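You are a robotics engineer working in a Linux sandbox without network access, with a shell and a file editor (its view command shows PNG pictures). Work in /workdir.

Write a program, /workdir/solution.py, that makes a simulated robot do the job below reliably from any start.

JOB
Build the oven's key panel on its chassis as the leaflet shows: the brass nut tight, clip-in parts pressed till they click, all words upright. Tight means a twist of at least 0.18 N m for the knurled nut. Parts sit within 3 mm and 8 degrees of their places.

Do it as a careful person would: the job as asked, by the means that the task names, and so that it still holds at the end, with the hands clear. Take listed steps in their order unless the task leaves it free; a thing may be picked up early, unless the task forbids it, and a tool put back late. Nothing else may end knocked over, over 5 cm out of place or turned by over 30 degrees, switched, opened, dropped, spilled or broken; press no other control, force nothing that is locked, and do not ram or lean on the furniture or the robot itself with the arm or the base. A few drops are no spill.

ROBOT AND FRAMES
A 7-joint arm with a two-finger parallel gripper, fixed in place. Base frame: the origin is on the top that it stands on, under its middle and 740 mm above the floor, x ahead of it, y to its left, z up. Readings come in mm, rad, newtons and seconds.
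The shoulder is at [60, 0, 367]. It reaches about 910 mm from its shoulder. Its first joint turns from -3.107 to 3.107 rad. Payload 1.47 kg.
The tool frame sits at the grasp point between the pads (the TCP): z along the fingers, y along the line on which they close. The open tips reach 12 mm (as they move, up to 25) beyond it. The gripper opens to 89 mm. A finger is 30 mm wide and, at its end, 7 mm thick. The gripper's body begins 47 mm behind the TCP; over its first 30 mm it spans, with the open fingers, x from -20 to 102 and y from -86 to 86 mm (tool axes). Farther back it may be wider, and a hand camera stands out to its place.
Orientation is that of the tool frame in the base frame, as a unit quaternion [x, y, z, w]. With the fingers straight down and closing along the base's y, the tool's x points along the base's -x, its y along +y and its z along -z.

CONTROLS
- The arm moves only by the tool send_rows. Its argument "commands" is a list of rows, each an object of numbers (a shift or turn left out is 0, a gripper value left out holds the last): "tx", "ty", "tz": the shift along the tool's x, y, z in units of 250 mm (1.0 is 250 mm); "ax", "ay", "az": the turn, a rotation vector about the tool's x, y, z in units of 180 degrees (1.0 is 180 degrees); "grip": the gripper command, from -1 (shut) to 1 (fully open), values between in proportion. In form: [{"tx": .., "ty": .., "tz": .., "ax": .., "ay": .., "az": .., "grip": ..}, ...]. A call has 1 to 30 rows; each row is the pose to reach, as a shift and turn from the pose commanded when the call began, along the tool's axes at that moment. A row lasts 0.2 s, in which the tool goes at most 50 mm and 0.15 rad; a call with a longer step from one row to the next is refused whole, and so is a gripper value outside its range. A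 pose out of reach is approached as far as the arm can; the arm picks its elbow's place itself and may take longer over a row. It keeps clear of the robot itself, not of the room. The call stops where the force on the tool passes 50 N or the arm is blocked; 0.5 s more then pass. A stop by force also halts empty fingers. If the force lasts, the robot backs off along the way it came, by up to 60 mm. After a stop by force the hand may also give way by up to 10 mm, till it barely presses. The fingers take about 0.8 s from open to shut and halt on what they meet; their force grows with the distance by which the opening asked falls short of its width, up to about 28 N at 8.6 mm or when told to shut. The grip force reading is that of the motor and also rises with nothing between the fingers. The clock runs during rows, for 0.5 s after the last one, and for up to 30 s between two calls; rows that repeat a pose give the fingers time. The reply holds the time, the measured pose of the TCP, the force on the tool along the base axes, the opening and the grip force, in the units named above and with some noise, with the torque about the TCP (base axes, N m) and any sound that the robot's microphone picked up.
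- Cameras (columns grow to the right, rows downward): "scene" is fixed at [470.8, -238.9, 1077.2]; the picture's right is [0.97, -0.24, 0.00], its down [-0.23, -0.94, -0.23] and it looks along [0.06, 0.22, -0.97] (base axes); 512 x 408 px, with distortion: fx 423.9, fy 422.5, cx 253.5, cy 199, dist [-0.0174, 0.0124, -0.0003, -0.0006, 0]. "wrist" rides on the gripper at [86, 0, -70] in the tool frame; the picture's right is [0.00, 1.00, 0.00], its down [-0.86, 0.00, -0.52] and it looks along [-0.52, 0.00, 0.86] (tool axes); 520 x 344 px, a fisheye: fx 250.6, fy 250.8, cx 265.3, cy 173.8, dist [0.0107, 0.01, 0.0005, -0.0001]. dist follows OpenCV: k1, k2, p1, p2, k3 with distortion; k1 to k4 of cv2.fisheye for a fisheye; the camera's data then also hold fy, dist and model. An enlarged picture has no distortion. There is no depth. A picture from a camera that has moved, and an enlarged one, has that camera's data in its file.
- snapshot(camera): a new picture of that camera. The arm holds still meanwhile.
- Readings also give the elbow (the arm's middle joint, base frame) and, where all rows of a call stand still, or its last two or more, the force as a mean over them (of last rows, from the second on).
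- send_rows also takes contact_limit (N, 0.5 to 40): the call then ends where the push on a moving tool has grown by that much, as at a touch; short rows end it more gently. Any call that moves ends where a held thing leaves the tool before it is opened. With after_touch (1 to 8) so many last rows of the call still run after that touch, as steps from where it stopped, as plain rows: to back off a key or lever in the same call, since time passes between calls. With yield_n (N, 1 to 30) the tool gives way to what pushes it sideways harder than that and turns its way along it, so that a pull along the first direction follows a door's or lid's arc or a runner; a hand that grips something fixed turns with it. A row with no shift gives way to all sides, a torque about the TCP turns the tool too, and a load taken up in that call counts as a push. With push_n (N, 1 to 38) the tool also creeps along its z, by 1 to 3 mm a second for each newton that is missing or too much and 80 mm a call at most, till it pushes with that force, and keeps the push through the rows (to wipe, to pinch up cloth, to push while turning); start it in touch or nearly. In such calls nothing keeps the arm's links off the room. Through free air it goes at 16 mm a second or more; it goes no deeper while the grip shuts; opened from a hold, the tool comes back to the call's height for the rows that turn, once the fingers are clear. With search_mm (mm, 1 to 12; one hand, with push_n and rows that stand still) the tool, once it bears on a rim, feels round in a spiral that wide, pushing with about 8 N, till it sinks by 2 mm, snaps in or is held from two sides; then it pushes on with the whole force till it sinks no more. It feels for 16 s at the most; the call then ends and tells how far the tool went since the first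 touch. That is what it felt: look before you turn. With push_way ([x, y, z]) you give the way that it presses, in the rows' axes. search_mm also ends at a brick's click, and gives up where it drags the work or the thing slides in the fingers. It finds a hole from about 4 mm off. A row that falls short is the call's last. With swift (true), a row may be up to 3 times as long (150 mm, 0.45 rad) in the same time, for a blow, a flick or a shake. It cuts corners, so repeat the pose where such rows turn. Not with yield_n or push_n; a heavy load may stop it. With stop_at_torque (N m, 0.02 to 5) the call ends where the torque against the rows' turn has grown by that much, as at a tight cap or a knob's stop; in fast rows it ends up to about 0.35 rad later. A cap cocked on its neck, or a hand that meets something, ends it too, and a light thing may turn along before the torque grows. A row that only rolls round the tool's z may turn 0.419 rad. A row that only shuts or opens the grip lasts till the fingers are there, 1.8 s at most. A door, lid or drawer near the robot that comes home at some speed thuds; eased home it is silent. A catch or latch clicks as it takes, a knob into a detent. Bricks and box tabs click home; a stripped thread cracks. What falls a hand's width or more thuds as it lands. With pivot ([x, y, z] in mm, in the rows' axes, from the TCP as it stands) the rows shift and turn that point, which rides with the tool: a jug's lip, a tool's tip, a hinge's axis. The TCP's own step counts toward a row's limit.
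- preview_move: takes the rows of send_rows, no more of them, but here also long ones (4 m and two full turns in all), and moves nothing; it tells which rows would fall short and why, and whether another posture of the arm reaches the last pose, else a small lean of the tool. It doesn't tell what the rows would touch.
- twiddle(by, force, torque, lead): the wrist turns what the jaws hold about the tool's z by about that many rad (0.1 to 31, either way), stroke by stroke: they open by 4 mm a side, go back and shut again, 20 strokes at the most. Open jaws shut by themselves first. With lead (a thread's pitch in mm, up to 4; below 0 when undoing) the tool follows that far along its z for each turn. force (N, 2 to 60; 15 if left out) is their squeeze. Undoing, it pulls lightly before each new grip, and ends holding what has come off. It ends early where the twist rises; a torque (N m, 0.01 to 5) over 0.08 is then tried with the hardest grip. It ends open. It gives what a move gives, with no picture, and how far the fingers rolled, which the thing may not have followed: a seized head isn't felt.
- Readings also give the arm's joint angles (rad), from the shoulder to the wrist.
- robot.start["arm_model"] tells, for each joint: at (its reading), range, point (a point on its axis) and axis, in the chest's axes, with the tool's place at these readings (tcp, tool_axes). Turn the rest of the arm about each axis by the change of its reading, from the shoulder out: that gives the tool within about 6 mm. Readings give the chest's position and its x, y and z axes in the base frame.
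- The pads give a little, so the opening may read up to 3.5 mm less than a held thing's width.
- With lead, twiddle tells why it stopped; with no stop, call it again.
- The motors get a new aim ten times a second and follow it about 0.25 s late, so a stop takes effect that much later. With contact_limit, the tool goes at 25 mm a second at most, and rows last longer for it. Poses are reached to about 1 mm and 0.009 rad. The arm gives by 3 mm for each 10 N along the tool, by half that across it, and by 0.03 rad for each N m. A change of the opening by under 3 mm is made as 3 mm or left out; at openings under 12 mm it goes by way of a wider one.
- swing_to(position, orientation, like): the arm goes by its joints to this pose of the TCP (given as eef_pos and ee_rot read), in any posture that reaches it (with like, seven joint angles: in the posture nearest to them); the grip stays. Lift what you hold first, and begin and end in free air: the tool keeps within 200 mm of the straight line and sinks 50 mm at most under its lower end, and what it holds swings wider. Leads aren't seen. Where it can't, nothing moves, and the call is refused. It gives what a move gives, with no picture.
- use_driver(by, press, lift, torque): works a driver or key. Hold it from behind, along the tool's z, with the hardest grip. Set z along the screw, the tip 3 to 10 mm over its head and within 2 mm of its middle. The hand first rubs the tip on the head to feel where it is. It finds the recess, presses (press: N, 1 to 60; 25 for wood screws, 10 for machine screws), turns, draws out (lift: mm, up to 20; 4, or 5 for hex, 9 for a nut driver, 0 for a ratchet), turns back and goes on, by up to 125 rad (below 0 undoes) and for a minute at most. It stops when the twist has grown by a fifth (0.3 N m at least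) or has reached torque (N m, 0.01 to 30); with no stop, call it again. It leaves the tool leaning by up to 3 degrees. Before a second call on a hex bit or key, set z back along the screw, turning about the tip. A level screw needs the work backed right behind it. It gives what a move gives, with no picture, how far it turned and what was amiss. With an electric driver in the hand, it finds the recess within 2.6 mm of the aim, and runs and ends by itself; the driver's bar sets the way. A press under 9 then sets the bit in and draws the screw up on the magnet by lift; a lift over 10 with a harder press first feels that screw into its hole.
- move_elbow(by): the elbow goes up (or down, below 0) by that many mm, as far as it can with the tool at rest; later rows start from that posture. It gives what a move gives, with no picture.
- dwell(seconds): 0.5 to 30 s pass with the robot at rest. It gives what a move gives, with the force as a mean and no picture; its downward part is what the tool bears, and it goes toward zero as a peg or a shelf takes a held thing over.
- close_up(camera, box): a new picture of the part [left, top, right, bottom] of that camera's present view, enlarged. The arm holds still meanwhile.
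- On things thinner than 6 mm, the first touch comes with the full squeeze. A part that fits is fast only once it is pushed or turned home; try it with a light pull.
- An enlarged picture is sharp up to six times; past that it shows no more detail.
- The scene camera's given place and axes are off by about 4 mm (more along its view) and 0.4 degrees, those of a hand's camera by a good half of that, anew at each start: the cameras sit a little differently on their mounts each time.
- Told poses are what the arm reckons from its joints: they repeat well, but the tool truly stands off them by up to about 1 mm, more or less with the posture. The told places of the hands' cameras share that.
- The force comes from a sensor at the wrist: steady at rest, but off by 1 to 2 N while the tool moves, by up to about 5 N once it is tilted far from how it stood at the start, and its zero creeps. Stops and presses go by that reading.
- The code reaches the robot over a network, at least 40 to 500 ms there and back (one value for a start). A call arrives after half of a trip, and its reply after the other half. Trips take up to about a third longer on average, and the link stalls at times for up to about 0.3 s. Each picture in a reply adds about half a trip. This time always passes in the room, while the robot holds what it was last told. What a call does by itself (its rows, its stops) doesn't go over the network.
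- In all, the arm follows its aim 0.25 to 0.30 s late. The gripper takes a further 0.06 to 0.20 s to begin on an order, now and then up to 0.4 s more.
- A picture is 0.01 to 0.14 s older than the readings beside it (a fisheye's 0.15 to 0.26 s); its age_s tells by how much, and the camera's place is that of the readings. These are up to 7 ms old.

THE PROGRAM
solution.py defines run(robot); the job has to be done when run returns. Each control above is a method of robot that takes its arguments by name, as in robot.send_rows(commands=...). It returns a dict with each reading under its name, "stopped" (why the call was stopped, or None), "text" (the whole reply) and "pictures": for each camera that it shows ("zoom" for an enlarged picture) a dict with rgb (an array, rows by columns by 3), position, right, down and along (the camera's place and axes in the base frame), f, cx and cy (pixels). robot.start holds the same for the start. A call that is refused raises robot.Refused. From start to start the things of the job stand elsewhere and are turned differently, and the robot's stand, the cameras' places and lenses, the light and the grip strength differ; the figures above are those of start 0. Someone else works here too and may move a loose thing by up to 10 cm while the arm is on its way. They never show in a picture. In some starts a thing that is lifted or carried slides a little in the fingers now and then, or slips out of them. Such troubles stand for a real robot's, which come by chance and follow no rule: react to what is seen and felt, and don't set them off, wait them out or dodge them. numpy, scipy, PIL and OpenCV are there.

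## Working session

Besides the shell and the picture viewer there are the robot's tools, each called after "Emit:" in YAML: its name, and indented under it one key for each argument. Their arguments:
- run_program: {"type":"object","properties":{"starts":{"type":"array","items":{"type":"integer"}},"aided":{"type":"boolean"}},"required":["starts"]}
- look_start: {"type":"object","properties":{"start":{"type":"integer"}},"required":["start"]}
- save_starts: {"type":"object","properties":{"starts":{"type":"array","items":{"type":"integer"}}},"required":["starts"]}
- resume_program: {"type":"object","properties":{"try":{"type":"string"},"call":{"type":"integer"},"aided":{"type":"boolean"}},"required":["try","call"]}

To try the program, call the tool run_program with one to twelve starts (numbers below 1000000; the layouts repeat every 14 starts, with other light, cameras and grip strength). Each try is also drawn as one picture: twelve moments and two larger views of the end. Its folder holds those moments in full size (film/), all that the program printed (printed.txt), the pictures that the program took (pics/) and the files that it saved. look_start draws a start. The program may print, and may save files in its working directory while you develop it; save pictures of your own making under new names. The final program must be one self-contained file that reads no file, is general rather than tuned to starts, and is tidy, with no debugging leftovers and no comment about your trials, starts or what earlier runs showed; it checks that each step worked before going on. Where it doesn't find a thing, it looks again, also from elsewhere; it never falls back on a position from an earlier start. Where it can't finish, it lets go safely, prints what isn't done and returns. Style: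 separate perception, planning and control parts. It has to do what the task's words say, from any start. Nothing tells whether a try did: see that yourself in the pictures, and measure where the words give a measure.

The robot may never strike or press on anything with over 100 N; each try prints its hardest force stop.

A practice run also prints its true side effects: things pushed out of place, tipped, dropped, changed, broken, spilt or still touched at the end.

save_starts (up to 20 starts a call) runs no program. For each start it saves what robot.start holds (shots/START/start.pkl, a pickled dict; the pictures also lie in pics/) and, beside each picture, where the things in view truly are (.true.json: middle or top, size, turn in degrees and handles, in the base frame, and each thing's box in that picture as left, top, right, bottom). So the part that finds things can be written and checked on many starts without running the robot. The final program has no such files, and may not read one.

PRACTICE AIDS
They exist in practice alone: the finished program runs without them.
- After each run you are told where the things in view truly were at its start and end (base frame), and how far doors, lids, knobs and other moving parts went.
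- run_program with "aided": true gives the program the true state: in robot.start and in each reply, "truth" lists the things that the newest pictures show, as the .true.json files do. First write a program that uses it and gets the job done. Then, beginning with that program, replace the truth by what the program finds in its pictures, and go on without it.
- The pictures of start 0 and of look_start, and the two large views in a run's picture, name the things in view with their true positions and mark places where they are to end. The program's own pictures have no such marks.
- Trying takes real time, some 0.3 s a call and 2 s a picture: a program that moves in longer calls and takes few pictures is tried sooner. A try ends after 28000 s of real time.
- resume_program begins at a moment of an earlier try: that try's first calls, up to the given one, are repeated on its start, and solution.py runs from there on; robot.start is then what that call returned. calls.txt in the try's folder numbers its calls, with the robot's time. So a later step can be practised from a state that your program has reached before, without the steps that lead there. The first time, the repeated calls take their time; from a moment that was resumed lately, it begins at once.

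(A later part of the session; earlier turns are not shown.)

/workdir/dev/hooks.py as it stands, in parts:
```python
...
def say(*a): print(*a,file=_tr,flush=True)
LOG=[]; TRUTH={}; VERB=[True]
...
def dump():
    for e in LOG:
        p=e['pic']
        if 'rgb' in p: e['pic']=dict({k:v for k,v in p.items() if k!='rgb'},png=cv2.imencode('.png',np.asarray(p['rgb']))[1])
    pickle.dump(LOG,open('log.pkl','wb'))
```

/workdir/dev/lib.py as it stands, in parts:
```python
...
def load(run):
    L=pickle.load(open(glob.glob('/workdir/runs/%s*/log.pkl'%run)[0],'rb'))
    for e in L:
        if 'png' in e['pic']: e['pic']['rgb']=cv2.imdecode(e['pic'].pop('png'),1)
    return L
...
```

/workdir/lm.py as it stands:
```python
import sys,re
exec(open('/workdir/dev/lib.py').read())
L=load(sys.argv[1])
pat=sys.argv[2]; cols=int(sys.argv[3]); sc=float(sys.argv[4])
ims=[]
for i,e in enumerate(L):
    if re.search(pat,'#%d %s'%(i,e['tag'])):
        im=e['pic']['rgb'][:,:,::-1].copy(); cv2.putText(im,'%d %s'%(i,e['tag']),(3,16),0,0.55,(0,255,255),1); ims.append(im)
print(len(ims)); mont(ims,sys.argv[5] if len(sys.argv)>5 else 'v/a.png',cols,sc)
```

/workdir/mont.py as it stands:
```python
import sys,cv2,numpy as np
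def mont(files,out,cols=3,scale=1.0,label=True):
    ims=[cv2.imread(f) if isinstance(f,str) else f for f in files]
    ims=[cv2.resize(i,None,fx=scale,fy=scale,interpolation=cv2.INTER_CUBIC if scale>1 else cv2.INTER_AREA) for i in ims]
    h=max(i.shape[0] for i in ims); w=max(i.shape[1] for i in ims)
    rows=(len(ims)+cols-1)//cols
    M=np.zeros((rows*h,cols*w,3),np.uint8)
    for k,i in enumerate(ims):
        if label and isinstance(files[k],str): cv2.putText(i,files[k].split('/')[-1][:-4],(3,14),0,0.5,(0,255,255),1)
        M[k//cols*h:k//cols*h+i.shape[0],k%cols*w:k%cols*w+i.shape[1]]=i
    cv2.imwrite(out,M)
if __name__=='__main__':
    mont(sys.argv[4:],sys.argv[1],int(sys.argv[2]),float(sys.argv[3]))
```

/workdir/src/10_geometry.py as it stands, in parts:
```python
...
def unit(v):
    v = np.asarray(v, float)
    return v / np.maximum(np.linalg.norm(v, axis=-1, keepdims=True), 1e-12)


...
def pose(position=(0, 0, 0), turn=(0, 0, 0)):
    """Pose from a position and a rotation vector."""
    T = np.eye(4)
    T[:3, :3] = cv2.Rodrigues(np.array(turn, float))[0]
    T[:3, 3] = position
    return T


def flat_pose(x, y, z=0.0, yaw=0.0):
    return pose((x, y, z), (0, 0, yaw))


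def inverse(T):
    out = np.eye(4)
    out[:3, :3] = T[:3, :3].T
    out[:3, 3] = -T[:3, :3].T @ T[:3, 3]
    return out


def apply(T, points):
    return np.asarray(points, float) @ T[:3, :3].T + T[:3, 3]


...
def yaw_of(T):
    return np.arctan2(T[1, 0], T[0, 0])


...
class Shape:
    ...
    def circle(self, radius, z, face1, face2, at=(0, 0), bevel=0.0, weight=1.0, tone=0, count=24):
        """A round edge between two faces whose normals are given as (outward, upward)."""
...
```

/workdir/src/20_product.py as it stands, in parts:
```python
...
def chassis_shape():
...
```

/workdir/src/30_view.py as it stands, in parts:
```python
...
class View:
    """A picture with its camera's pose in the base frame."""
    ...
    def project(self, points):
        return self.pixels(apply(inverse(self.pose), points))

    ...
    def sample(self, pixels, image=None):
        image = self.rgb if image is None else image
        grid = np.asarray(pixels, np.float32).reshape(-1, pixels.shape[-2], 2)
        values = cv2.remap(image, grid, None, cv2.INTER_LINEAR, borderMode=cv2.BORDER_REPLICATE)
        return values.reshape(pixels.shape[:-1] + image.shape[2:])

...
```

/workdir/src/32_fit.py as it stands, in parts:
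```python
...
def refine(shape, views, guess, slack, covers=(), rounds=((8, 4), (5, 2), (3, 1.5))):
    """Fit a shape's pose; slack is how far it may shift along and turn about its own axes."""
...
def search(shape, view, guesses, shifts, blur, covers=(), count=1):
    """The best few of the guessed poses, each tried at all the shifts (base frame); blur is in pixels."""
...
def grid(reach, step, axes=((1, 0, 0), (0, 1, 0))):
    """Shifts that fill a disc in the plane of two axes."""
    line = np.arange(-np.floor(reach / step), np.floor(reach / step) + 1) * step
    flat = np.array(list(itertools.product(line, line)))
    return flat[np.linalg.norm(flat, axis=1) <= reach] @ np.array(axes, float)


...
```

Emit:
run_program:
  starts: [14,15,16,18,19,20,21,22,23,25,26,27]
  aided: true

```text
start 14: the program ran to its end; ended at 29 s after 27 calls; force stops 0; side effects: none; picture: runs/011_start14/film.png
truly, at the start (base frame, mm): scale ring middle [666.0, -140.0, 4.0], turned -133.0 degrees; coil spring middle [357.0, 104.0, 7.0], turned -128.0 degrees; coil spring middle [382.0, -185.0, 7.0], turned 143.0 degrees; display board middle [437.0, 72.0, 8.0], turned 54.0 degrees; display cover middle [278.0, 84.0, 10.0], turned 118.0 degrees; switch board middle [224.0, -107.0, 6.0], turned 50.0 degrees; key frame middle [359.0, -79.0, 9.0], turned 104.0 degrees; thaw key cap middle [649.0, -8.0, 8.0], turned -150.0 degrees; power key cap middle [627.0, 183.0, 8.0], turned 52.0 degrees; timer key cap middle [784.0, 49.0, 8.0], turned -6.0 degrees; minus key cap middle [717.0, 50.0, 8.0], turned 141.0 degrees; plate key cap middle [437.0, -48.0, 8.0], turned -118.0 degrees; plus key cap middle [471.0, -68.0, 8.0], turned -94.0 degrees;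 round beeper middle [465.0, 4.0, 7.0], turned -56.0 degrees; knurled nut middle [774.0, -69.0, 5.0], turned -44.0 degrees; timer knob middle [748.0, 166.0, 11.0], turned -39.0 degrees
truly, at the end (base frame, mm): scale ring middle [666.0, -140.0, 4.0], turned -133.0 degrees; coil spring middle [357.0, 104.0, 7.0], turned -128.0 degrees; coil spring middle [382.0, -185.0, 7.0], turned 143.0 degrees; display board middle [437.0, 72.0, 8.0], turned 54.0 degrees; display cover middle [278.0, 84.0, 10.0], turned 118.0 degrees; switch board middle [224.0, -107.0, 6.0], turned 50.0 degrees; key frame middle [359.0, -79.0, 9.0], turned 104.0 degrees; thaw key cap middle [649.0, -8.0, 8.0], turned -150.0 degrees; power key cap middle [627.0, 183.0, 8.0], turned 52.0 degrees; timer key cap middle [784.0, 49.0, 8.0], turned -6.0 degrees; minus key cap middle [717.0, 50.0, 8.0], turned 141.0 degrees; plate key cap middle [437.0, -48.0, 8.0], turned -118.0 degrees; plus key cap middle [471.0, -68.0, 8.0], turned -94.0 degrees; round beeper middle [465.0, 4.0, 7.0], turned -56.0 degrees; knurled nut middle [774.0, -69.0, 5.0], turned -44.0 degrees; timer knob middle [748.0, 166.0, 11.0], turned -39.0 degrees

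start 15: the program ran to its end; ended at 29 s after 27 calls; force stops 0; side effects: none; picture: runs/011_start15/film.png
truly, at the start (base frame, mm): scale ring middle [690.0, 50.0, 4.0], turned -49.0 degrees; coil spring middle [497.0, -34.0, 7.0], turned 55.0 degrees; display board middle [350.0, 145.0, 8.0], turned -58.0 degrees; display cover middle [148.0, 371.0, 10.0], turned 85.0 degrees; switch board middle [185.0, 196.0, 6.0], turned -120.0 degrees; key frame middle [261.0, 29.0, 9.0], turned -175.0 degrees; thaw key cap middle [630.0, 275.0, 8.0], turned 90.0 degrees; power key cap middle [412.0, -74.0, 8.0], turned -112.0 degrees; timer key cap middle [599.0, 107.0, 8.0], turned -108.0 degrees; minus key cap middle [688.0, -18.0, 8.0], turned 156.0 degrees; plate key cap middle [539.0, 98.0, 8.0], turned -33.0 degrees; plus key cap middle [740.0, 288.0, 8.0], turned -169.0 degrees; round beeper middle [248.0, 175.0, 7.0], turned -82.0 degrees; knurled nut middle [788.0, 257.0, 5.0], turned 88.0 degrees; timer knob middle [783.0, 73.0, 11.0], turned 60.0 degrees; stop key cap middle [627.0, 60.0, 9.0], turned 124.0 degrees
truly, at the end (base frame, mm): scale ring middle [690.0, 50.0, 4.0], turned -49.0 degrees; coil spring middle [497.0, -34.0, 7.0], turned 55.0 degrees; display board middle [350.0, 145.0, 8.0], turned -58.0 degrees; display cover middle [148.0, 371.0, 10.0], turned 85.0 degrees; switch board middle [185.0, 196.0, 6.0], turned -120.0 degrees; key frame middle [261.0, 29.0, 9.0], turned -175.0 degrees; thaw key cap middle [630.0, 275.0, 8.0], turned 90.0 degrees; power key cap middle [412.0, -74.0, 8.0], turned -112.0 degrees; timer key cap middle [599.0, 107.0, 8.0], turned -108.0 degrees; minus key cap middle [688.0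, -18.0, 8.0], turned 156.0 degrees; plate key cap middle [539.0, 98.0, 8.0], turned -33.0 degrees; plus key cap middle [740.0, 288.0, 8.0], turned -169.0 degrees; round beeper middle [248.0, 175.0, 7.0], turned -82.0 degrees; knurled nut middle [788.0, 257.0, 5.0], turned 88.0 degrees; timer knob middle [783.0, 73.0, 11.0], turned 60.0 degrees; stop key cap middle [627.0, 60.0, 9.0], turned 124.0 degrees

start 16: the program ran to its end; ended at 33 s after 27 calls; force stops 0; side effects: none; picture: runs/011_start16/film.png
truly, at the start (base frame, mm): scale ring middle [778.0, 80.0, 4.0], turned -127.0 degrees; coil spring middle [592.0, -25.0, 7.0], turned 79.0 degrees; coil spring middle [265.0, -105.0, 7.0], turned -132.0 degrees; display board middle [482.0, 227.0, 8.0], turned 178.0 degrees; display cover middle [286.0, 65.0, 10.0], turned 6.0 degrees; switch board middle [240.0, 167.0, 6.0], turned 166.0 degrees; key frame middle [192.0, -24.0, 9.0], turned 30.0 degrees; thaw key cap middle [611.0, 153.0, 8.0], turned -15.0 degrees; power key cap middle [351.0, 142.0, 8.0], turned -144.0 degrees; timer key cap middle [637.0, -87.0, 8.0], turned 142.0 degrees; minus key cap middle [621.0, 23.0, 8.0], turned 112.0 degrees; plate key cap middle [760.0, 190.0, 8.0], turned 144.0 degrees; plus key cap middle [583.0, 71.0, 8.0], turned 140.0 degrees; round beeper middle [423.0, 17.0, 7.0], turned -10.0 degrees; knurled nut middle [772.0, -70.0, 5.0], turned 146.0 degrees; timer knob middle [678.0, 232.0, 11.0], turned 163.0 degrees
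truly, at the end (base frame, mm): scale ring middle [778.0, 80.0, 4.0], turned -127.0 degrees; coil spring middle [592.0, -25.0, 7.0], turned 79.0 degrees; coil spring middle [265.0, -105.0, 7.0], turned -132.0 degrees; display board middle [482.0, 227.0, 8.0], turned 178.0 degrees; display cover middle [286.0, 65.0, 10.0], turned 6.0 degrees; switch board middle [240.0, 167.0, 6.0], turned 166.0 degrees; key frame middle [192.0, -24.0, 9.0], turned 30.0 degrees; thaw key cap middle [611.0, 153.0, 8.0], turned -15.0 degrees; power key cap middle [351.0, 142.0, 8.0], turned -144.0 degrees; timer key cap middle [637.0, -87.0, 8.0], turned 142.0 degrees; minus key cap middle [621.0, 23.0, 8.0], turned 112.0 degrees; plate key cap middle [760.0, 190.0, 8.0], turned 144.0 degrees; plus key cap middle [583.0, 71.0, 8.0], turned 140.0 degrees; round beeper middle [423.0, 17.0, 7.0], turned -10.0 degrees; knurled nut middle [772.0, -70.0, 5.0], turned 146.0 degrees; timer knob middle [678.0, 232.0, 11.0], turned 163.0 degrees

start 18: the program ran to its end; ended at 21 s after 27 calls; force stops 0; side effects: none; picture: runs/011_start18/film.png
truly, at the start (base frame, mm): scale ring middle [305.0, -63.0, 4.0], turned -76.0 degrees; coil spring middle [408.0, 120.0, 7.0], turned 35.0 degrees; coil spring middle [277.0, -158.0, 7.0], turned -96.0 degrees; display board middle [323.0, 122.0, 8.0], turned -83.0 degrees; display cover middle [375.0, 16.0, 10.0], turned 179.0 degrees; switch board middle [177.0, 184.0, 6.0], turned -130.0 degrees; key frame middle [220.0, 39.0, 9.0], turned 97.0 degrees; thaw key cap middle [771.0, 2.0, 8.0], turned 77.0 degrees; power key cap middle [772.0, 57.0, 8.0], turned -110.0 degrees; timer key cap middle [847.0,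 3.0, 8.0], turned -72.0 degrees; minus key cap middle [741.0, 163.0, 8.0], turned -131.0 degrees; plate key cap middle [800.0, -138.0, 8.0], turned -73.0 degrees; plus key cap middle [673.0, -152.0, 8.0], turned -141.0 degrees; round beeper middle [599.0, -62.0, 7.0], turned -109.0 degrees; knurled nut middle [583.0, 196.0, 5.0], turned -146.0 degrees; timer knob middle [680.0, -38.0, 11.0], turned 68.0 degrees
truly, at the end (base frame, mm): scale ring middle [305.0, -63.0, 4.0], turned -76.0 degrees; coil spring middle [408.0, 120.0, 7.0], turned 35.0 degrees; coil spring middle [277.0, -158.0, 7.0], turned -96.0 degrees; display board middle [323.0, 122.0, 8.0], turned -83.0 degrees; display cover middle [375.0, 16.0, 10.0], turned 179.0 degrees; switch board middle [177.0, 184.0, 6.0], turned -130.0 degrees; key frame middle [220.0, 39.0, 9.0], turned 97.0 degrees; thaw key cap middle [771.0, 2.0, 8.0], turned 77.0 degrees; power key cap middle [772.0, 57.0, 8.0], turned -110.0 degrees; timer key cap middle [847.0, 3.0, 8.0], turned -72.0 degrees; minus key cap middle [741.0, 163.0, 8.0], turned -131.0 degrees; plate key cap middle [800.0, -138.0, 8.0], turned -73.0 degrees; plus key cap middle [673.0, -152.0, 8.0], turned -141.0 degrees; round beeper middle [599.0, -62.0, 7.0], turned -109.0 degrees; knurled nut middle [583.0, 196.0, 5.0], turned -146.0 degrees; timer knob middle [680.0, -38.0, 11.0], turned 68.0 degrees

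start 19: the program ran to its end; ended at 23 s after 27 calls; force stops 0; side effects: none; picture: runs/011_start19/film.png
truly, at the start (base frame, mm): scale ring middle [748.0, -48.0, 4.0], turned 136.0 degrees; coil spring middle [541.0, -79.0, 7.0], turned 174.0 degrees; display board middle [180.0, 237.0, 8.0], turned -34.0 degrees; display cover middle [282.0, 19.0, 10.0], turned -174.0 degrees; switch board middle [252.0, 99.0, 6.0], turned -160.0 degrees; key frame middle [277.0, -87.0, 9.0], turned -127.0 degrees; thaw key cap middle [743.0, 16.0, 8.0], turned 121.0 degrees; power key cap middle [357.0, -132.0, 8.0], turned -145.0 degrees; timer key cap middle [588.0, -6.0, 8.0], turned 32.0 degrees; minus key cap middle [584.0, -49.0, 8.0], turned 164.0 degrees; plate key cap middle [333.0, 91.0, 8.0], turned -60.0 degrees; plus key cap middle [653.0, 42.0, 8.0], turned 95.0 degrees; round beeper middle [447.0, -183.0, 7.0], turned -2.0 degrees; knurled nut middle [596.0, 96.0, 5.0], turned 144.0 degrees; timer knob middle [841.0, -149.0, 11.0], turned 105.0 degrees; stop key cap middle [654.0, -78.0, 9.0], turned -141.0 degrees
truly, at the end (base frame, mm): scale ring middle [748.0, -48.0, 4.0], turned 136.0 degrees; coil spring middle [157.0, -139.0, 7.0], turned -148.0 degrees; coil spring middle [541.0, -79.0, 7.0], turned 174.0 degrees; display board middle [180.0, 237.0, 8.0], turned -34.0 degrees; display cover middle [282.0, 19.0, 10.0], turned -174.0 degrees; switch board middle [252.0, 99.0, 6.0], turned -160.0 degrees; key frame middle [277.0, -87.0, 9.0], turned -127.0 degrees; thaw key cap middle [743.0, 16.0, 8.0], turned 121.0 degrees; power key cap middle [357.0, -132.0, 8.0], turned -145.0 degrees; timer key cap middle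 [588.0, -6.0, 8.0], turned 32.0 degrees; minus key cap middle [584.0, -49.0, 8.0], turned 164.0 degrees; plate key cap middle [333.0, 91.0, 8.0], turned -60.0 degrees; plus key cap middle [653.0, 42.0, 8.0], turned 95.0 degrees; round beeper middle [447.0, -183.0, 7.0], turned -2.0 degrees; knurled nut middle [596.0, 96.0, 5.0], turned 144.0 degrees; timer knob middle [841.0, -149.0, 11.0], turned 105.0 degrees

start 20: the program ran to its end; ended at 26 s after 27 calls; force stops 0; side effects: none; picture: runs/011_start20/film.png
truly, at the start (base frame, mm): scale ring middle [598.0, -28.0, 4.0], turned 61.0 degrees; coil spring middle [324.0, 43.0, 7.0], turned 176.0 degrees; coil spring middle [173.0, 48.0, 7.0], turned -152.0 degrees; display board middle [457.0, 285.0, 8.0], turned 177.0 degrees; display cover middle [189.0, 179.0, 10.0], turned -135.0 degrees; switch board middle [301.0, 190.0, 6.0], turned 156.0 degrees; key frame middle [312.0, -29.0, 9.0], turned -148.0 degrees; thaw key cap middle [688.0, 110.0, 8.0], turned -44.0 degrees; power key cap middle [804.0, 299.0, 8.0], turned -93.0 degrees; timer key cap middle [599.0, 197.0, 8.0], turned -18.0 degrees; minus key cap middle [707.0, 56.0, 8.0], turned -112.0 degrees; plate key cap middle [804.0, 206.0, 8.0], turned -155.0 degrees; plus key cap middle [760.0, 97.0, 8.0], turned -129.0 degrees; round beeper middle [403.0, -80.0, 7.0], turned -180.0 degrees; knurled nut middle [559.0, 271.0, 5.0], turned 4.0 degrees; timer knob middle [708.0, 200.0, 11.0], turned -31.0 degrees
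truly, at the end (base frame, mm): scale ring middle [598.0, -28.0, 4.0], turned 61.0 degrees; coil spring middle [324.0, 43.0, 7.0], turned 176.0 degrees; coil spring middle [173.0, 48.0, 7.0], turned -152.0 degrees; display board middle [457.0, 285.0, 8.0], turned 177.0 degrees; display cover middle [189.0, 179.0, 10.0], turned -135.0 degrees; switch board middle [301.0, 190.0, 6.0], turned 156.0 degrees; key frame middle [312.0, -29.0, 9.0], turned -148.0 degrees; thaw key cap middle [688.0, 110.0, 8.0], turned -44.0 degrees; power key cap middle [804.0, 299.0, 8.0], turned -93.0 degrees; timer key cap middle [599.0, 197.0, 8.0], turned -18.0 degrees; minus key cap middle [707.0, 56.0, 8.0], turned -112.0 degrees; plate key cap middle [804.0, 206.0, 8.0], turned -155.0 degrees; plus key cap middle [760.0, 97.0, 8.0], turned -129.0 degrees; round beeper middle [403.0, -80.0, 7.0], turned -180.0 degrees; knurled nut middle [559.0, 271.0, 5.0], turned 4.0 degrees; timer knob middle [708.0, 200.0, 11.0], turned -31.0 degrees

start 21: the program ran to its end; ended at 23 s after 27 calls; force stops 0; side effects: none; picture: runs/011_start21/film.png
truly, at the start (base frame, mm): scale ring middle [664.0, -10.0, 4.0], turned -110.0 degrees; coil spring middle [403.0, 161.0, 7.0], turned 172.0 degrees; coil spring middle [516.0, 227.0, 7.0], turned 101.0 degrees; display board middle [322.0, 6.0, 8.0], turned -40.0 degrees; display cover middle [264.0, 214.0, 10.0], turned 46.0 degrees; switch board middle [295.0, 111.0, 6.0], turned -80.0 degrees; key frame middle [174.0, -46.0, 9.0], turned 6.0 degrees; thaw key cap middle [765.0, 65.0, 8.0], turned -92.0 degrees; power key cap middle [589.0, -87.0, 8.0], turned 67.0 degrees; timer key cap middle [597.0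, 123.0, 8.0], turned -32.0 degrees; minus key cap middle [755.0, 24.0, 8.0], turned -147.0 degrees; plate key cap middle [625.0, 49.0, 8.0], turned -18.0 degrees; plus key cap middle [400.0, 83.0, 8.0], turned 24.0 degrees; round beeper middle [275.0, -65.0, 7.0], turned 101.0 degrees; knurled nut middle [745.0, 154.0, 5.0], turned -169.0 degrees; timer knob middle [682.0, 152.0, 11.0], turned 179.0 degrees
truly, at the end (base frame, mm): scale ring middle [664.0, -10.0, 4.0], turned -110.0 degrees; coil spring middle [516.0, 227.0, 7.0], turned 101.0 degrees; display board middle [322.0, 6.0, 8.0], turned -40.0 degrees; display cover middle [264.0, 214.0, 10.0], turned 46.0 degrees; switch board middle [295.0, 111.0, 6.0], turned -80.0 degrees; key frame middle [174.0, -46.0, 9.0], turned 6.0 degrees; thaw key cap middle [765.0, 65.0, 8.0], turned -92.0 degrees; power key cap middle [589.0, -87.0, 8.0], turned 67.0 degrees; timer key cap middle [597.0, 123.0, 8.0], turned -32.0 degrees; minus key cap middle [755.0, 24.0, 8.0], turned -147.0 degrees; plate key cap middle [625.0, 49.0, 8.0], turned -18.0 degrees; plus key cap middle [400.0, 83.0, 8.0], turned 24.0 degrees; round beeper middle [275.0, -65.0, 7.0], turned 101.0 degrees; knurled nut middle [745.0, 154.0, 5.0], turned -169.0 degrees; timer knob middle [682.0, 152.0, 11.0], turned 179.0 degrees; stop key cap middle [739.0, 271.0, 9.0], turned -111.0 degrees

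start 22: the program ran to its end; ended at 22 s after 27 calls; force stops 0; side effects: none; picture: runs/011_start22/film.png
truly, at the start (base frame, mm): scale ring middle [861.0, 30.0, 4.0], turned 84.0 degrees; coil spring middle [598.0, 247.0, 7.0], turned -44.0 degrees; coil spring middle [242.0, 66.0, 7.0], turned -180.0 degrees; display board middle [410.0, 32.0, 8.0], turned -113.0 degrees; display cover middle [222.0, 147.0, 10.0], turned -6.0 degrees; switch board middle [379.0, -65.0, 6.0], turned -127.0 degrees; key frame middle [217.0, 268.0, 9.0], turned -148.0 degrees; thaw key cap middle [502.0, 245.0, 8.0], turned 13.0 degrees; power key cap middle [748.0, 100.0, 8.0], turned 105.0 degrees; timer key cap middle [642.0, 278.0, 8.0], turned -24.0 degrees; minus key cap middle [822.0, 127.0, 8.0], turned -17.0 degrees; plate key cap middle [676.0, -60.0, 8.0], turned 85.0 degrees; plus key cap middle [775.0, 25.0, 8.0], turned -155.0 degrees; round beeper middle [353.0, -133.0, 7.0], turned 16.0 degrees; knurled nut middle [711.0, 42.0, 5.0], turned 32.0 degrees; timer knob middle [660.0, 117.0, 11.0], turned 70.0 degrees
truly, at the end (base frame, mm): scale ring middle [861.0, 30.0, 4.0], turned 84.0 degrees; coil spring middle [598.0, 247.0, 7.0], turned -44.0 degrees; coil spring middle [242.0, 66.0, 7.0], turned -180.0 degrees; display board middle [410.0, 32.0, 8.0], turned -113.0 degrees; display cover middle [222.0, 147.0, 10.0], turned -6.0 degrees; switch board middle [379.0, -65.0, 6.0], turned -127.0 degrees; key frame middle [217.0, 268.0, 9.0], turned -148.0 degrees; thaw key cap middle [502.0, 245.0, 8.0], turned 13.0 degrees; power key cap middle [748.0, 100.0, 8.0], turned 105.0 degrees; timer key cap middle [642.0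, 278.0, 8.0], turned -24.0 degrees; minus key cap middle [822.0, 127.0, 8.0], turned -17.0 degrees; plate key cap middle [676.0, -60.0, 8.0], turned 85.0 degrees; plus key cap middle [775.0, 25.0, 8.0], turned -155.0 degrees; round beeper middle [353.0, -133.0, 7.0], turned 16.0 degrees; knurled nut middle [711.0, 42.0, 5.0], turned 32.0 degrees; timer knob middle [660.0, 117.0, 11.0], turned 70.0 degrees

start 23: the program ran to its end; ended at 26 s after 27 calls; force stops 0; side effects: none; picture: runs/011_start23/film.png
truly, at the start (base frame, mm): scale ring middle [742.0, 180.0, 4.0], turned 160.0 degrees; coil spring middle [214.0, 212.0, 7.0], turned -117.0 degrees; coil spring middle [294.0, 61.0, 7.0], turned 71.0 degrees; display board middle [380.0, 216.0, 8.0], turned -18.0 degrees; display cover middle [242.0, 291.0, 10.0], turned 14.0 degrees; switch board middle [413.0, 124.0, 6.0], turned 55.0 degrees; key frame middle [285.0, 162.0, 9.0], turned -99.0 degrees; thaw key cap middle [774.0, -23.0, 8.0], turned 48.0 degrees; power key cap middle [436.0, -42.0, 8.0], turned -42.0 degrees; timer key cap middle [568.0, -47.0, 8.0], turned -71.0 degrees; minus key cap middle [813.0, 27.0, 8.0], turned 88.0 degrees; plate key cap middle [772.0, 301.0, 8.0], turned 168.0 degrees; plus key cap middle [726.0, -9.0, 8.0], turned -169.0 degrees; round beeper middle [489.0, 269.0, 7.0], turned 169.0 degrees; knurled nut middle [821.0, 167.0, 5.0], turned -43.0 degrees; timer knob middle [741.0, 55.0, 11.0], turned -76.0 degrees
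truly, at the end (base frame, mm): scale ring middle [742.0, 180.0, 4.0], turned 160.0 degrees; coil spring middle [214.0, 212.0, 7.0], turned -117.0 degrees; coil spring middle [294.0, 61.0, 7.0], turned 71.0 degrees; display board middle [380.0, 216.0, 8.0], turned -18.0 degrees; display cover middle [242.0, 291.0, 10.0], turned 14.0 degrees; switch board middle [413.0, 124.0, 6.0], turned 55.0 degrees; key frame middle [285.0, 162.0, 9.0], turned -99.0 degrees; thaw key cap middle [774.0, -23.0, 8.0], turned 48.0 degrees; power key cap middle [436.0, -42.0, 8.0], turned -42.0 degrees; timer key cap middle [568.0, -47.0, 8.0], turned -71.0 degrees; minus key cap middle [813.0, 27.0, 8.0], turned 88.0 degrees; plate key cap middle [772.0, 301.0, 8.0], turned 168.0 degrees; plus key cap middle [726.0, -9.0, 8.0], turned -169.0 degrees; round beeper middle [489.0, 269.0, 7.0], turned 169.0 degrees; knurled nut middle [821.0, 167.0, 5.0], turned -43.0 degrees; timer knob middle [741.0, 55.0, 11.0], turned -76.0 degrees

start 25: the program ran to its end; ended at 31 s after 27 calls; force stops 0; side effects: none; picture: runs/011_start25/film.png
truly, at the start (base frame, mm): scale ring middle [853.0, -190.0, 4.0], turned 0.0 degrees; coil spring middle [224.0, -150.0, 7.0], turned -128.0 degrees; coil spring middle [189.0, -288.0, 7.0], turned 120.0 degrees; display board middle [91.0, -253.0, 8.0], turned -109.0 degrees; display cover middle [272.0, -92.0, 10.0], turned -171.0 degrees; switch board middle [418.0, -373.0, 6.0], turned 82.0 degrees; key frame middle [267.0, -211.0, 9.0], turned -175.0 degrees; thaw key cap middle [784.0, -299.0, 8.0], turned -22.0 degrees; power key cap middle [700.0, -266.0, 8.0], turned -84.0 degrees; timer key cap middle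 [469.0, -24.0, 8.0], turned -151.0 degrees; minus key cap middle [664.0, -53.0, 8.0], turned 83.0 degrees; plate key cap middle [529.0, -132.0, 8.0], turned 89.0 degrees; plus key cap middle [703.0, -159.0, 8.0], turned -92.0 degrees; round beeper middle [672.0, -329.0, 7.0], turned 57.0 degrees; knurled nut middle [791.0, -248.0, 5.0], turned -97.0 degrees; timer knob middle [584.0, -163.0, 11.0], turned -135.0 degrees
truly, at the end (base frame, mm): scale ring middle [853.0, -190.0, 4.0], turned 0.0 degrees; coil spring middle [224.0, -150.0, 7.0], turned -128.0 degrees; coil spring middle [189.0, -288.0, 7.0], turned 120.0 degrees; display board middle [91.0, -253.0, 8.0], turned -109.0 degrees; display cover middle [272.0, -92.0, 10.0], turned -171.0 degrees; switch board middle [418.0, -373.0, 6.0], turned 82.0 degrees; key frame middle [267.0, -211.0, 9.0], turned -175.0 degrees; thaw key cap middle [784.0, -299.0, 8.0], turned -22.0 degrees; power key cap middle [700.0, -266.0, 8.0], turned -84.0 degrees; timer key cap middle [469.0, -24.0, 8.0], turned -151.0 degrees; minus key cap middle [664.0, -53.0, 8.0], turned 83.0 degrees; plate key cap middle [529.0, -132.0, 8.0], turned 89.0 degrees; plus key cap middle [703.0, -159.0, 8.0], turned -92.0 degrees; round beeper middle [672.0, -329.0, 7.0], turned 57.0 degrees; knurled nut middle [791.0, -248.0, 5.0], turned -97.0 degrees; timer knob middle [584.0, -163.0, 11.0], turned -135.0 degrees

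start 26: the program ran to its end; ended at 26 s after 27 calls; force stops 0; side effects: none; picture: runs/011_start26/film.png
truly, at the start (base frame, mm): scale ring middle [867.0, 112.0, 4.0], turned -121.0 degrees; coil spring middle [259.0, 270.0, 7.0], turned 33.0 degrees; coil spring middle [515.0, -55.0, 7.0], turned -174.0 degrees; display board middle [247.0, 66.0, 8.0], turned -57.0 degrees; display cover middle [354.0, 256.0, 10.0], turned -38.0 degrees; switch board middle [353.0, 66.0, 6.0], turned 177.0 degrees; key frame middle [211.0, -45.0, 9.0], turned -77.0 degrees; thaw key cap middle [639.0, 165.0, 8.0], turned 132.0 degrees; power key cap middle [599.0, 33.0, 8.0], turned 15.0 degrees; timer key cap middle [607.0, -73.0, 8.0], turned -173.0 degrees; minus key cap middle [656.0, 293.0, 8.0], turned 173.0 degrees; plate key cap middle [750.0, 290.0, 8.0], turned -132.0 degrees; plus key cap middle [687.0, -46.0, 8.0], turned 52.0 degrees; round beeper middle [151.0, 29.0, 7.0], turned -157.0 degrees; knurled nut middle [689.0, 33.0, 5.0], turned 12.0 degrees; timer knob middle [716.0, 147.0, 11.0], turned -171.0 degrees
truly, at the end (base frame, mm): scale ring middle [867.0, 112.0, 4.0], turned -121.0 degrees; coil spring middle [259.0, 270.0, 7.0], turned 33.0 degrees; coil spring middle [515.0, -55.0, 7.0], turned -174.0 degrees; display board middle [247.0, 66.0, 8.0], turned -57.0 degrees; display cover middle [354.0, 256.0, 10.0], turned -38.0 degrees; switch board middle [353.0, 66.0, 6.0], turned 177.0 degrees; key frame middle [211.0, -45.0, 9.0], turned -77.0 degrees; thaw key cap middle [639.0, 165.0, 8.0], turned 132.0 degrees; power key cap middle [599.0, 33.0, 8.0], turned 15.0 degrees; timer key cap middle [607.0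, -73.0, 8.0], turned -173.0 degrees; minus key cap middle [656.0, 293.0, 8.0], turned 173.0 degrees; plate key cap middle [750.0, 290.0, 8.0], turned -132.0 degrees; plus key cap middle [687.0, -46.0, 8.0], turned 52.0 degrees; round beeper middle [151.0, 29.0, 7.0], turned -157.0 degrees; knurled nut middle [689.0, 33.0, 5.0], turned 12.0 degrees; timer knob middle [716.0, 147.0, 11.0], turned -171.0 degrees

start 27: the program ran to its end; ended at 21 s after 27 calls; force stops 0; side effects: none; picture: runs/011_start27/film.png
truly, at the start (base frame, mm): scale ring middle [701.0, -116.0, 4.0], turned 91.0 degrees; coil spring middle [181.0, 13.0, 7.0], turned -69.0 degrees; coil spring middle [432.0, 59.0, 7.0], turned 102.0 degrees; display board middle [392.0, 186.0, 8.0], turned 48.0 degrees; display cover middle [250.0, 232.0, 10.0], turned 34.0 degrees; switch board middle [516.0, -122.0, 6.0], turned -152.0 degrees; key frame middle [325.0, 95.0, 9.0], turned -10.0 degrees; thaw key cap middle [657.0, 133.0, 8.0], turned -175.0 degrees; power key cap middle [742.0, 180.0, 8.0], turned 87.0 degrees; timer key cap middle [726.0, 9.0, 8.0], turned -152.0 degrees; minus key cap middle [878.0, 32.0, 8.0], turned -31.0 degrees; plate key cap middle [811.0, 33.0, 8.0], turned -106.0 degrees; plus key cap middle [738.0, -31.0, 8.0], turned -15.0 degrees; round beeper middle [647.0, 50.0, 7.0], turned 60.0 degrees; knurled nut middle [843.0, 179.0, 5.0], turned -66.0 degrees; timer knob middle [660.0, -23.0, 11.0], turned -78.0 degrees
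truly, at the end (base frame, mm): scale ring middle [701.0, -116.0, 4.0], turned 91.0 degrees; coil spring middle [181.0, 13.0, 7.0], turned -69.0 degrees; coil spring middle [432.0, 59.0, 7.0], turned 102.0 degrees; display board middle [392.0, 186.0, 8.0], turned 48.0 degrees; display cover middle [250.0, 232.0, 10.0], turned 34.0 degrees; switch board middle [516.0, -122.0, 6.0], turned -152.0 degrees; key frame middle [325.0, 95.0, 9.0], turned -10.0 degrees; thaw key cap middle [657.0, 133.0, 8.0], turned -175.0 degrees; power key cap middle [742.0, 180.0, 8.0], turned 87.0 degrees; timer key cap middle [726.0, 9.0, 8.0], turned -152.0 degrees; minus key cap middle [878.0, 32.0, 8.0], turned -31.0 degrees; plate key cap middle [811.0, 33.0, 8.0], turned -106.0 degrees; plus key cap middle [738.0, -31.0, 8.0], turned -15.0 degrees; round beeper middle [647.0, 50.0, 7.0], turned 60.0 degrees; knurled nut middle [843.0, 179.0, 5.0], turned -66.0 degrees; timer knob middle [660.0, -23.0, 11.0], turned -78.0 degrees
```

```bash
cd /workdir; ls runs; grep -h chassis runs/0[12]*/trace.txt
```

```text
002_start1
003_start0
004_start0
005_start4
006_start4
007_start9
008_start13
009_start4
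010_start3
011_start14
011_start15
011_start16
011_start18
011_start19
011_start20
011_start21
011_start22
011_start23
011_start25
011_start26
011_start27
chassis 541.0 57.0
chassis 452.0 115.0
chassis 496.0 92.0
chassis 557.0 60.0
chassis 509.0 64.0
chassis 505.0 133.0
chassis 514.0 50.0
chassis 549.0 93.0
chassis 550.0 122.0
chassis 449.0 -118.0
chassis 525.0 113.0
chassis 570.0 63.0
```

```bash
cd /workdir
cat > dev/t2.py <<'E'
exec(open('/workdir/dev/lib.py').read())
L=load('010'); V=[View(e['pic']) for e in L]
def hit(v,px,z=0):
    r=v.pose[:3,:3]@np.r_[(np.array(px)-v.centre)/v.focal,1]; return v.pose[:3,3]+r*(z-v.pose[2,3])/r[2]
a=hit(V[2],(183,283)); b=hit(V[8],(169,257)); print(a,b,np.linalg.norm(a-b))
c=hit(V[8],(118,180)); d=hit(V[11],(106,188)); print(c,d,np.linalg.norm(c-d))
def lean(v,foot,yaw,px):
    T=flat_pose(*foot,yaw); r=T[:3,:3].T@v.pose[:3,:3]@np.r_[(np.array(px)-v.centre)/v.focal,1]; o=apply(inverse(T),v.pose[:3,3]); p=o-r*o[0]/r[0]; return np.degrees(np.arctan2(p[2],p[1])),p
ya=np.arctan2(*(b-a)[1::-1]); yc=np.arctan2(*(d-c)[1::-1]); print(np.degrees([ya,yc]))
l1=lean(V[2],a,ya,(0,321)); print(l1,lean(V[8],b,ya,(0,250)),lean(V[11],d,yc,(0,172)))
ims=[]
for v,foot,yaw,ln,W,H in ((V[6],(a+b)/2,ya,l1[0],520,480),(V[12],(c+d)/2,yc,l1[0],520,480)):
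    T=flat_pose(*foot,yaw)@pose(turn=(np.radians(ln),0,0)); s=1.5
    xs,ys=np.meshgrid(np.arange(-W/2,W/2,1/s),np.arange(H-20,-20,-1/s))
    im=v.sample(v.project(apply(T,np.stack([xs,ys,0*xs],-1))))[:,:,::-1].astype('u1').copy()
    for x in range(-250,251,50): cv2.putText(im,str(x),(int((x+W/2)*s)-10,12),0,.4,(0,255,255)); cv2.line(im,(int((x+W/2)*s),14),(int((x+W/2)*s),24),(0,255,255))
    for y in range(0,451,50): cv2.putText(im,str(y),(12,int((H-20-y)*s)+4),0,.4,(0,255,255)); cv2.line(im,(0,int((H-20-y)*s)),(10,int((H-20-y)*s)),(0,255,255))
    ims.append(im)
mont(ims,'v/a.png',2,1)
E
python3 dev/t2.py
```

```text
[226.54 362.25   0.  ] [649.15 354.53   0.  ] 422.6811902995819
[694.37 379.96   0.  ] [895.89 385.29   0.  ] 201.58905624748576
[-1.05  1.51]
(np.float64(58.103945052053746), array([ 0.  , 59.85, 96.17])) (np.float64(77.97801865508949), array([  0.  ,  24.61, 115.55])) (np.float64(51.623848919094335), array([ 0.  , 34.24, 43.23]))
```

View /workdir/v/a.png

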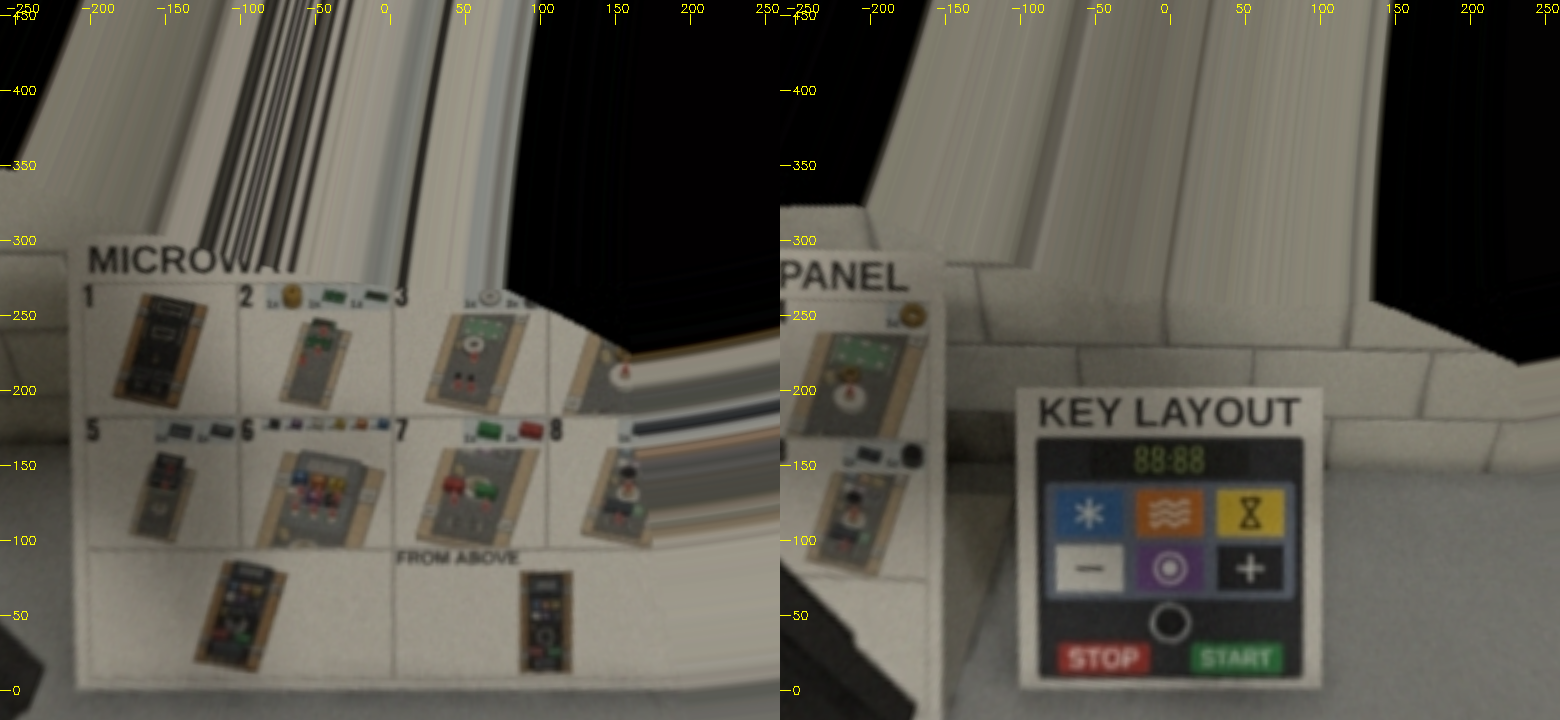

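```bash
cd /workdir && cat > dev/t3.py <<'E'
exec(open('/workdir/dev/lib.py').read())
import time
L=load('010'); V=[View(e['pic']) for e in L]
ch=chassis_shape(); t=time.time()
G=[flat_pose(508,143,24.6,np.radians(a)) for a in range(-12,13,3)]
T=search(ch,V[0],G,grid(60,3),1.5)[0]; print(T[:3,3],np.degrees(yaw_of(T)),time.time()-t)
f=refine(ch,[V[0]],T,[5,5,.3,.002,.002,.05],rounds=((4,2),(3,1))); print(f.pose[:3,3],f.score)
f=refine(ch,[V[4],V[5]],f.pose,[5,5,.3,.002,.002,.05]); print(f.pose[:3,3],f.score); C=f.pose
def rect(v,T,x0,x1,y0,y1,z,s,g):
    xs,ys=np.meshgrid(np.arange(x0,x1,1/s),np.arange(y1,y0,-1/s))
    im=v.sample(v.project(apply(T,np.stack([xs,ys,0*xs+z],-1)))); im=(255*(im/220).clip(0,1)**.7)[:,:,::-1].astype('u1').copy()
    for x in range(x0,x1+1,g):
        for y in range(y0,y1+1,g): cv2.circle(im,(int((x-x0)*s),int((y1-y)*s)),1,(0,0,255) if x and y else (255,0,0),-1)
    return im
ims=[rect(V[4],C,-90,90,-150,0,-11.6,3,10),rect(V[5],C,-90,90,0,150,-11.6,3,10),rect(V[3],np.eye(4),-100,250,-150,300,100,1.2,50)]
# plate corners by triangulation
def ray(v,px): return v.pose[:3,3],unit(v.pose[:3,:3]@np.r_[(np.array(px)-v.centre)/v.focal,1])
for z in (60,70,80,90,100):
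    out=[]
    for v,px in ((V[1],(490,467)),(V[1],(471,444)),(V[2],(387,463)),(V[2],(396,446))):
        o,r=ray(v,px); out.append((o+r*(z-o[2])/r[2])[:2])
    print(z,*out)
mont(ims,'v/a.png',3,1)
L6=load('006'); C6=pose([-1.55,-1.56,-0.1],np.radians([-0.21,-0.04,0.25]))
E
python3 dev/t3.py
```

```text
[457.  113.   24.6] -3.0000000000000004 1.9107649326324463
[452.59 114.31  24.52] 0.5763899485133417
[449.62 113.36  23.43] 0.7083610120228482
60 [ 115.72 -160.71] [ 133.36 -141.63] [119.74 223.01] [132.85 215.72]
70 [ 121.2  -152.93] [ 138.38 -134.34] [125.11 220.95] [137.89 213.85]
80 [ 126.67 -145.15] [ 143.41 -127.05] [130.49 218.9 ] [142.92 211.98]
90 [ 132.15 -137.37] [ 148.43 -119.76] [135.86 216.84] [147.96 210.11]
100 [ 137.63 -129.59] [ 153.45 -112.47] [141.23 214.79] [153.   208.24]
```

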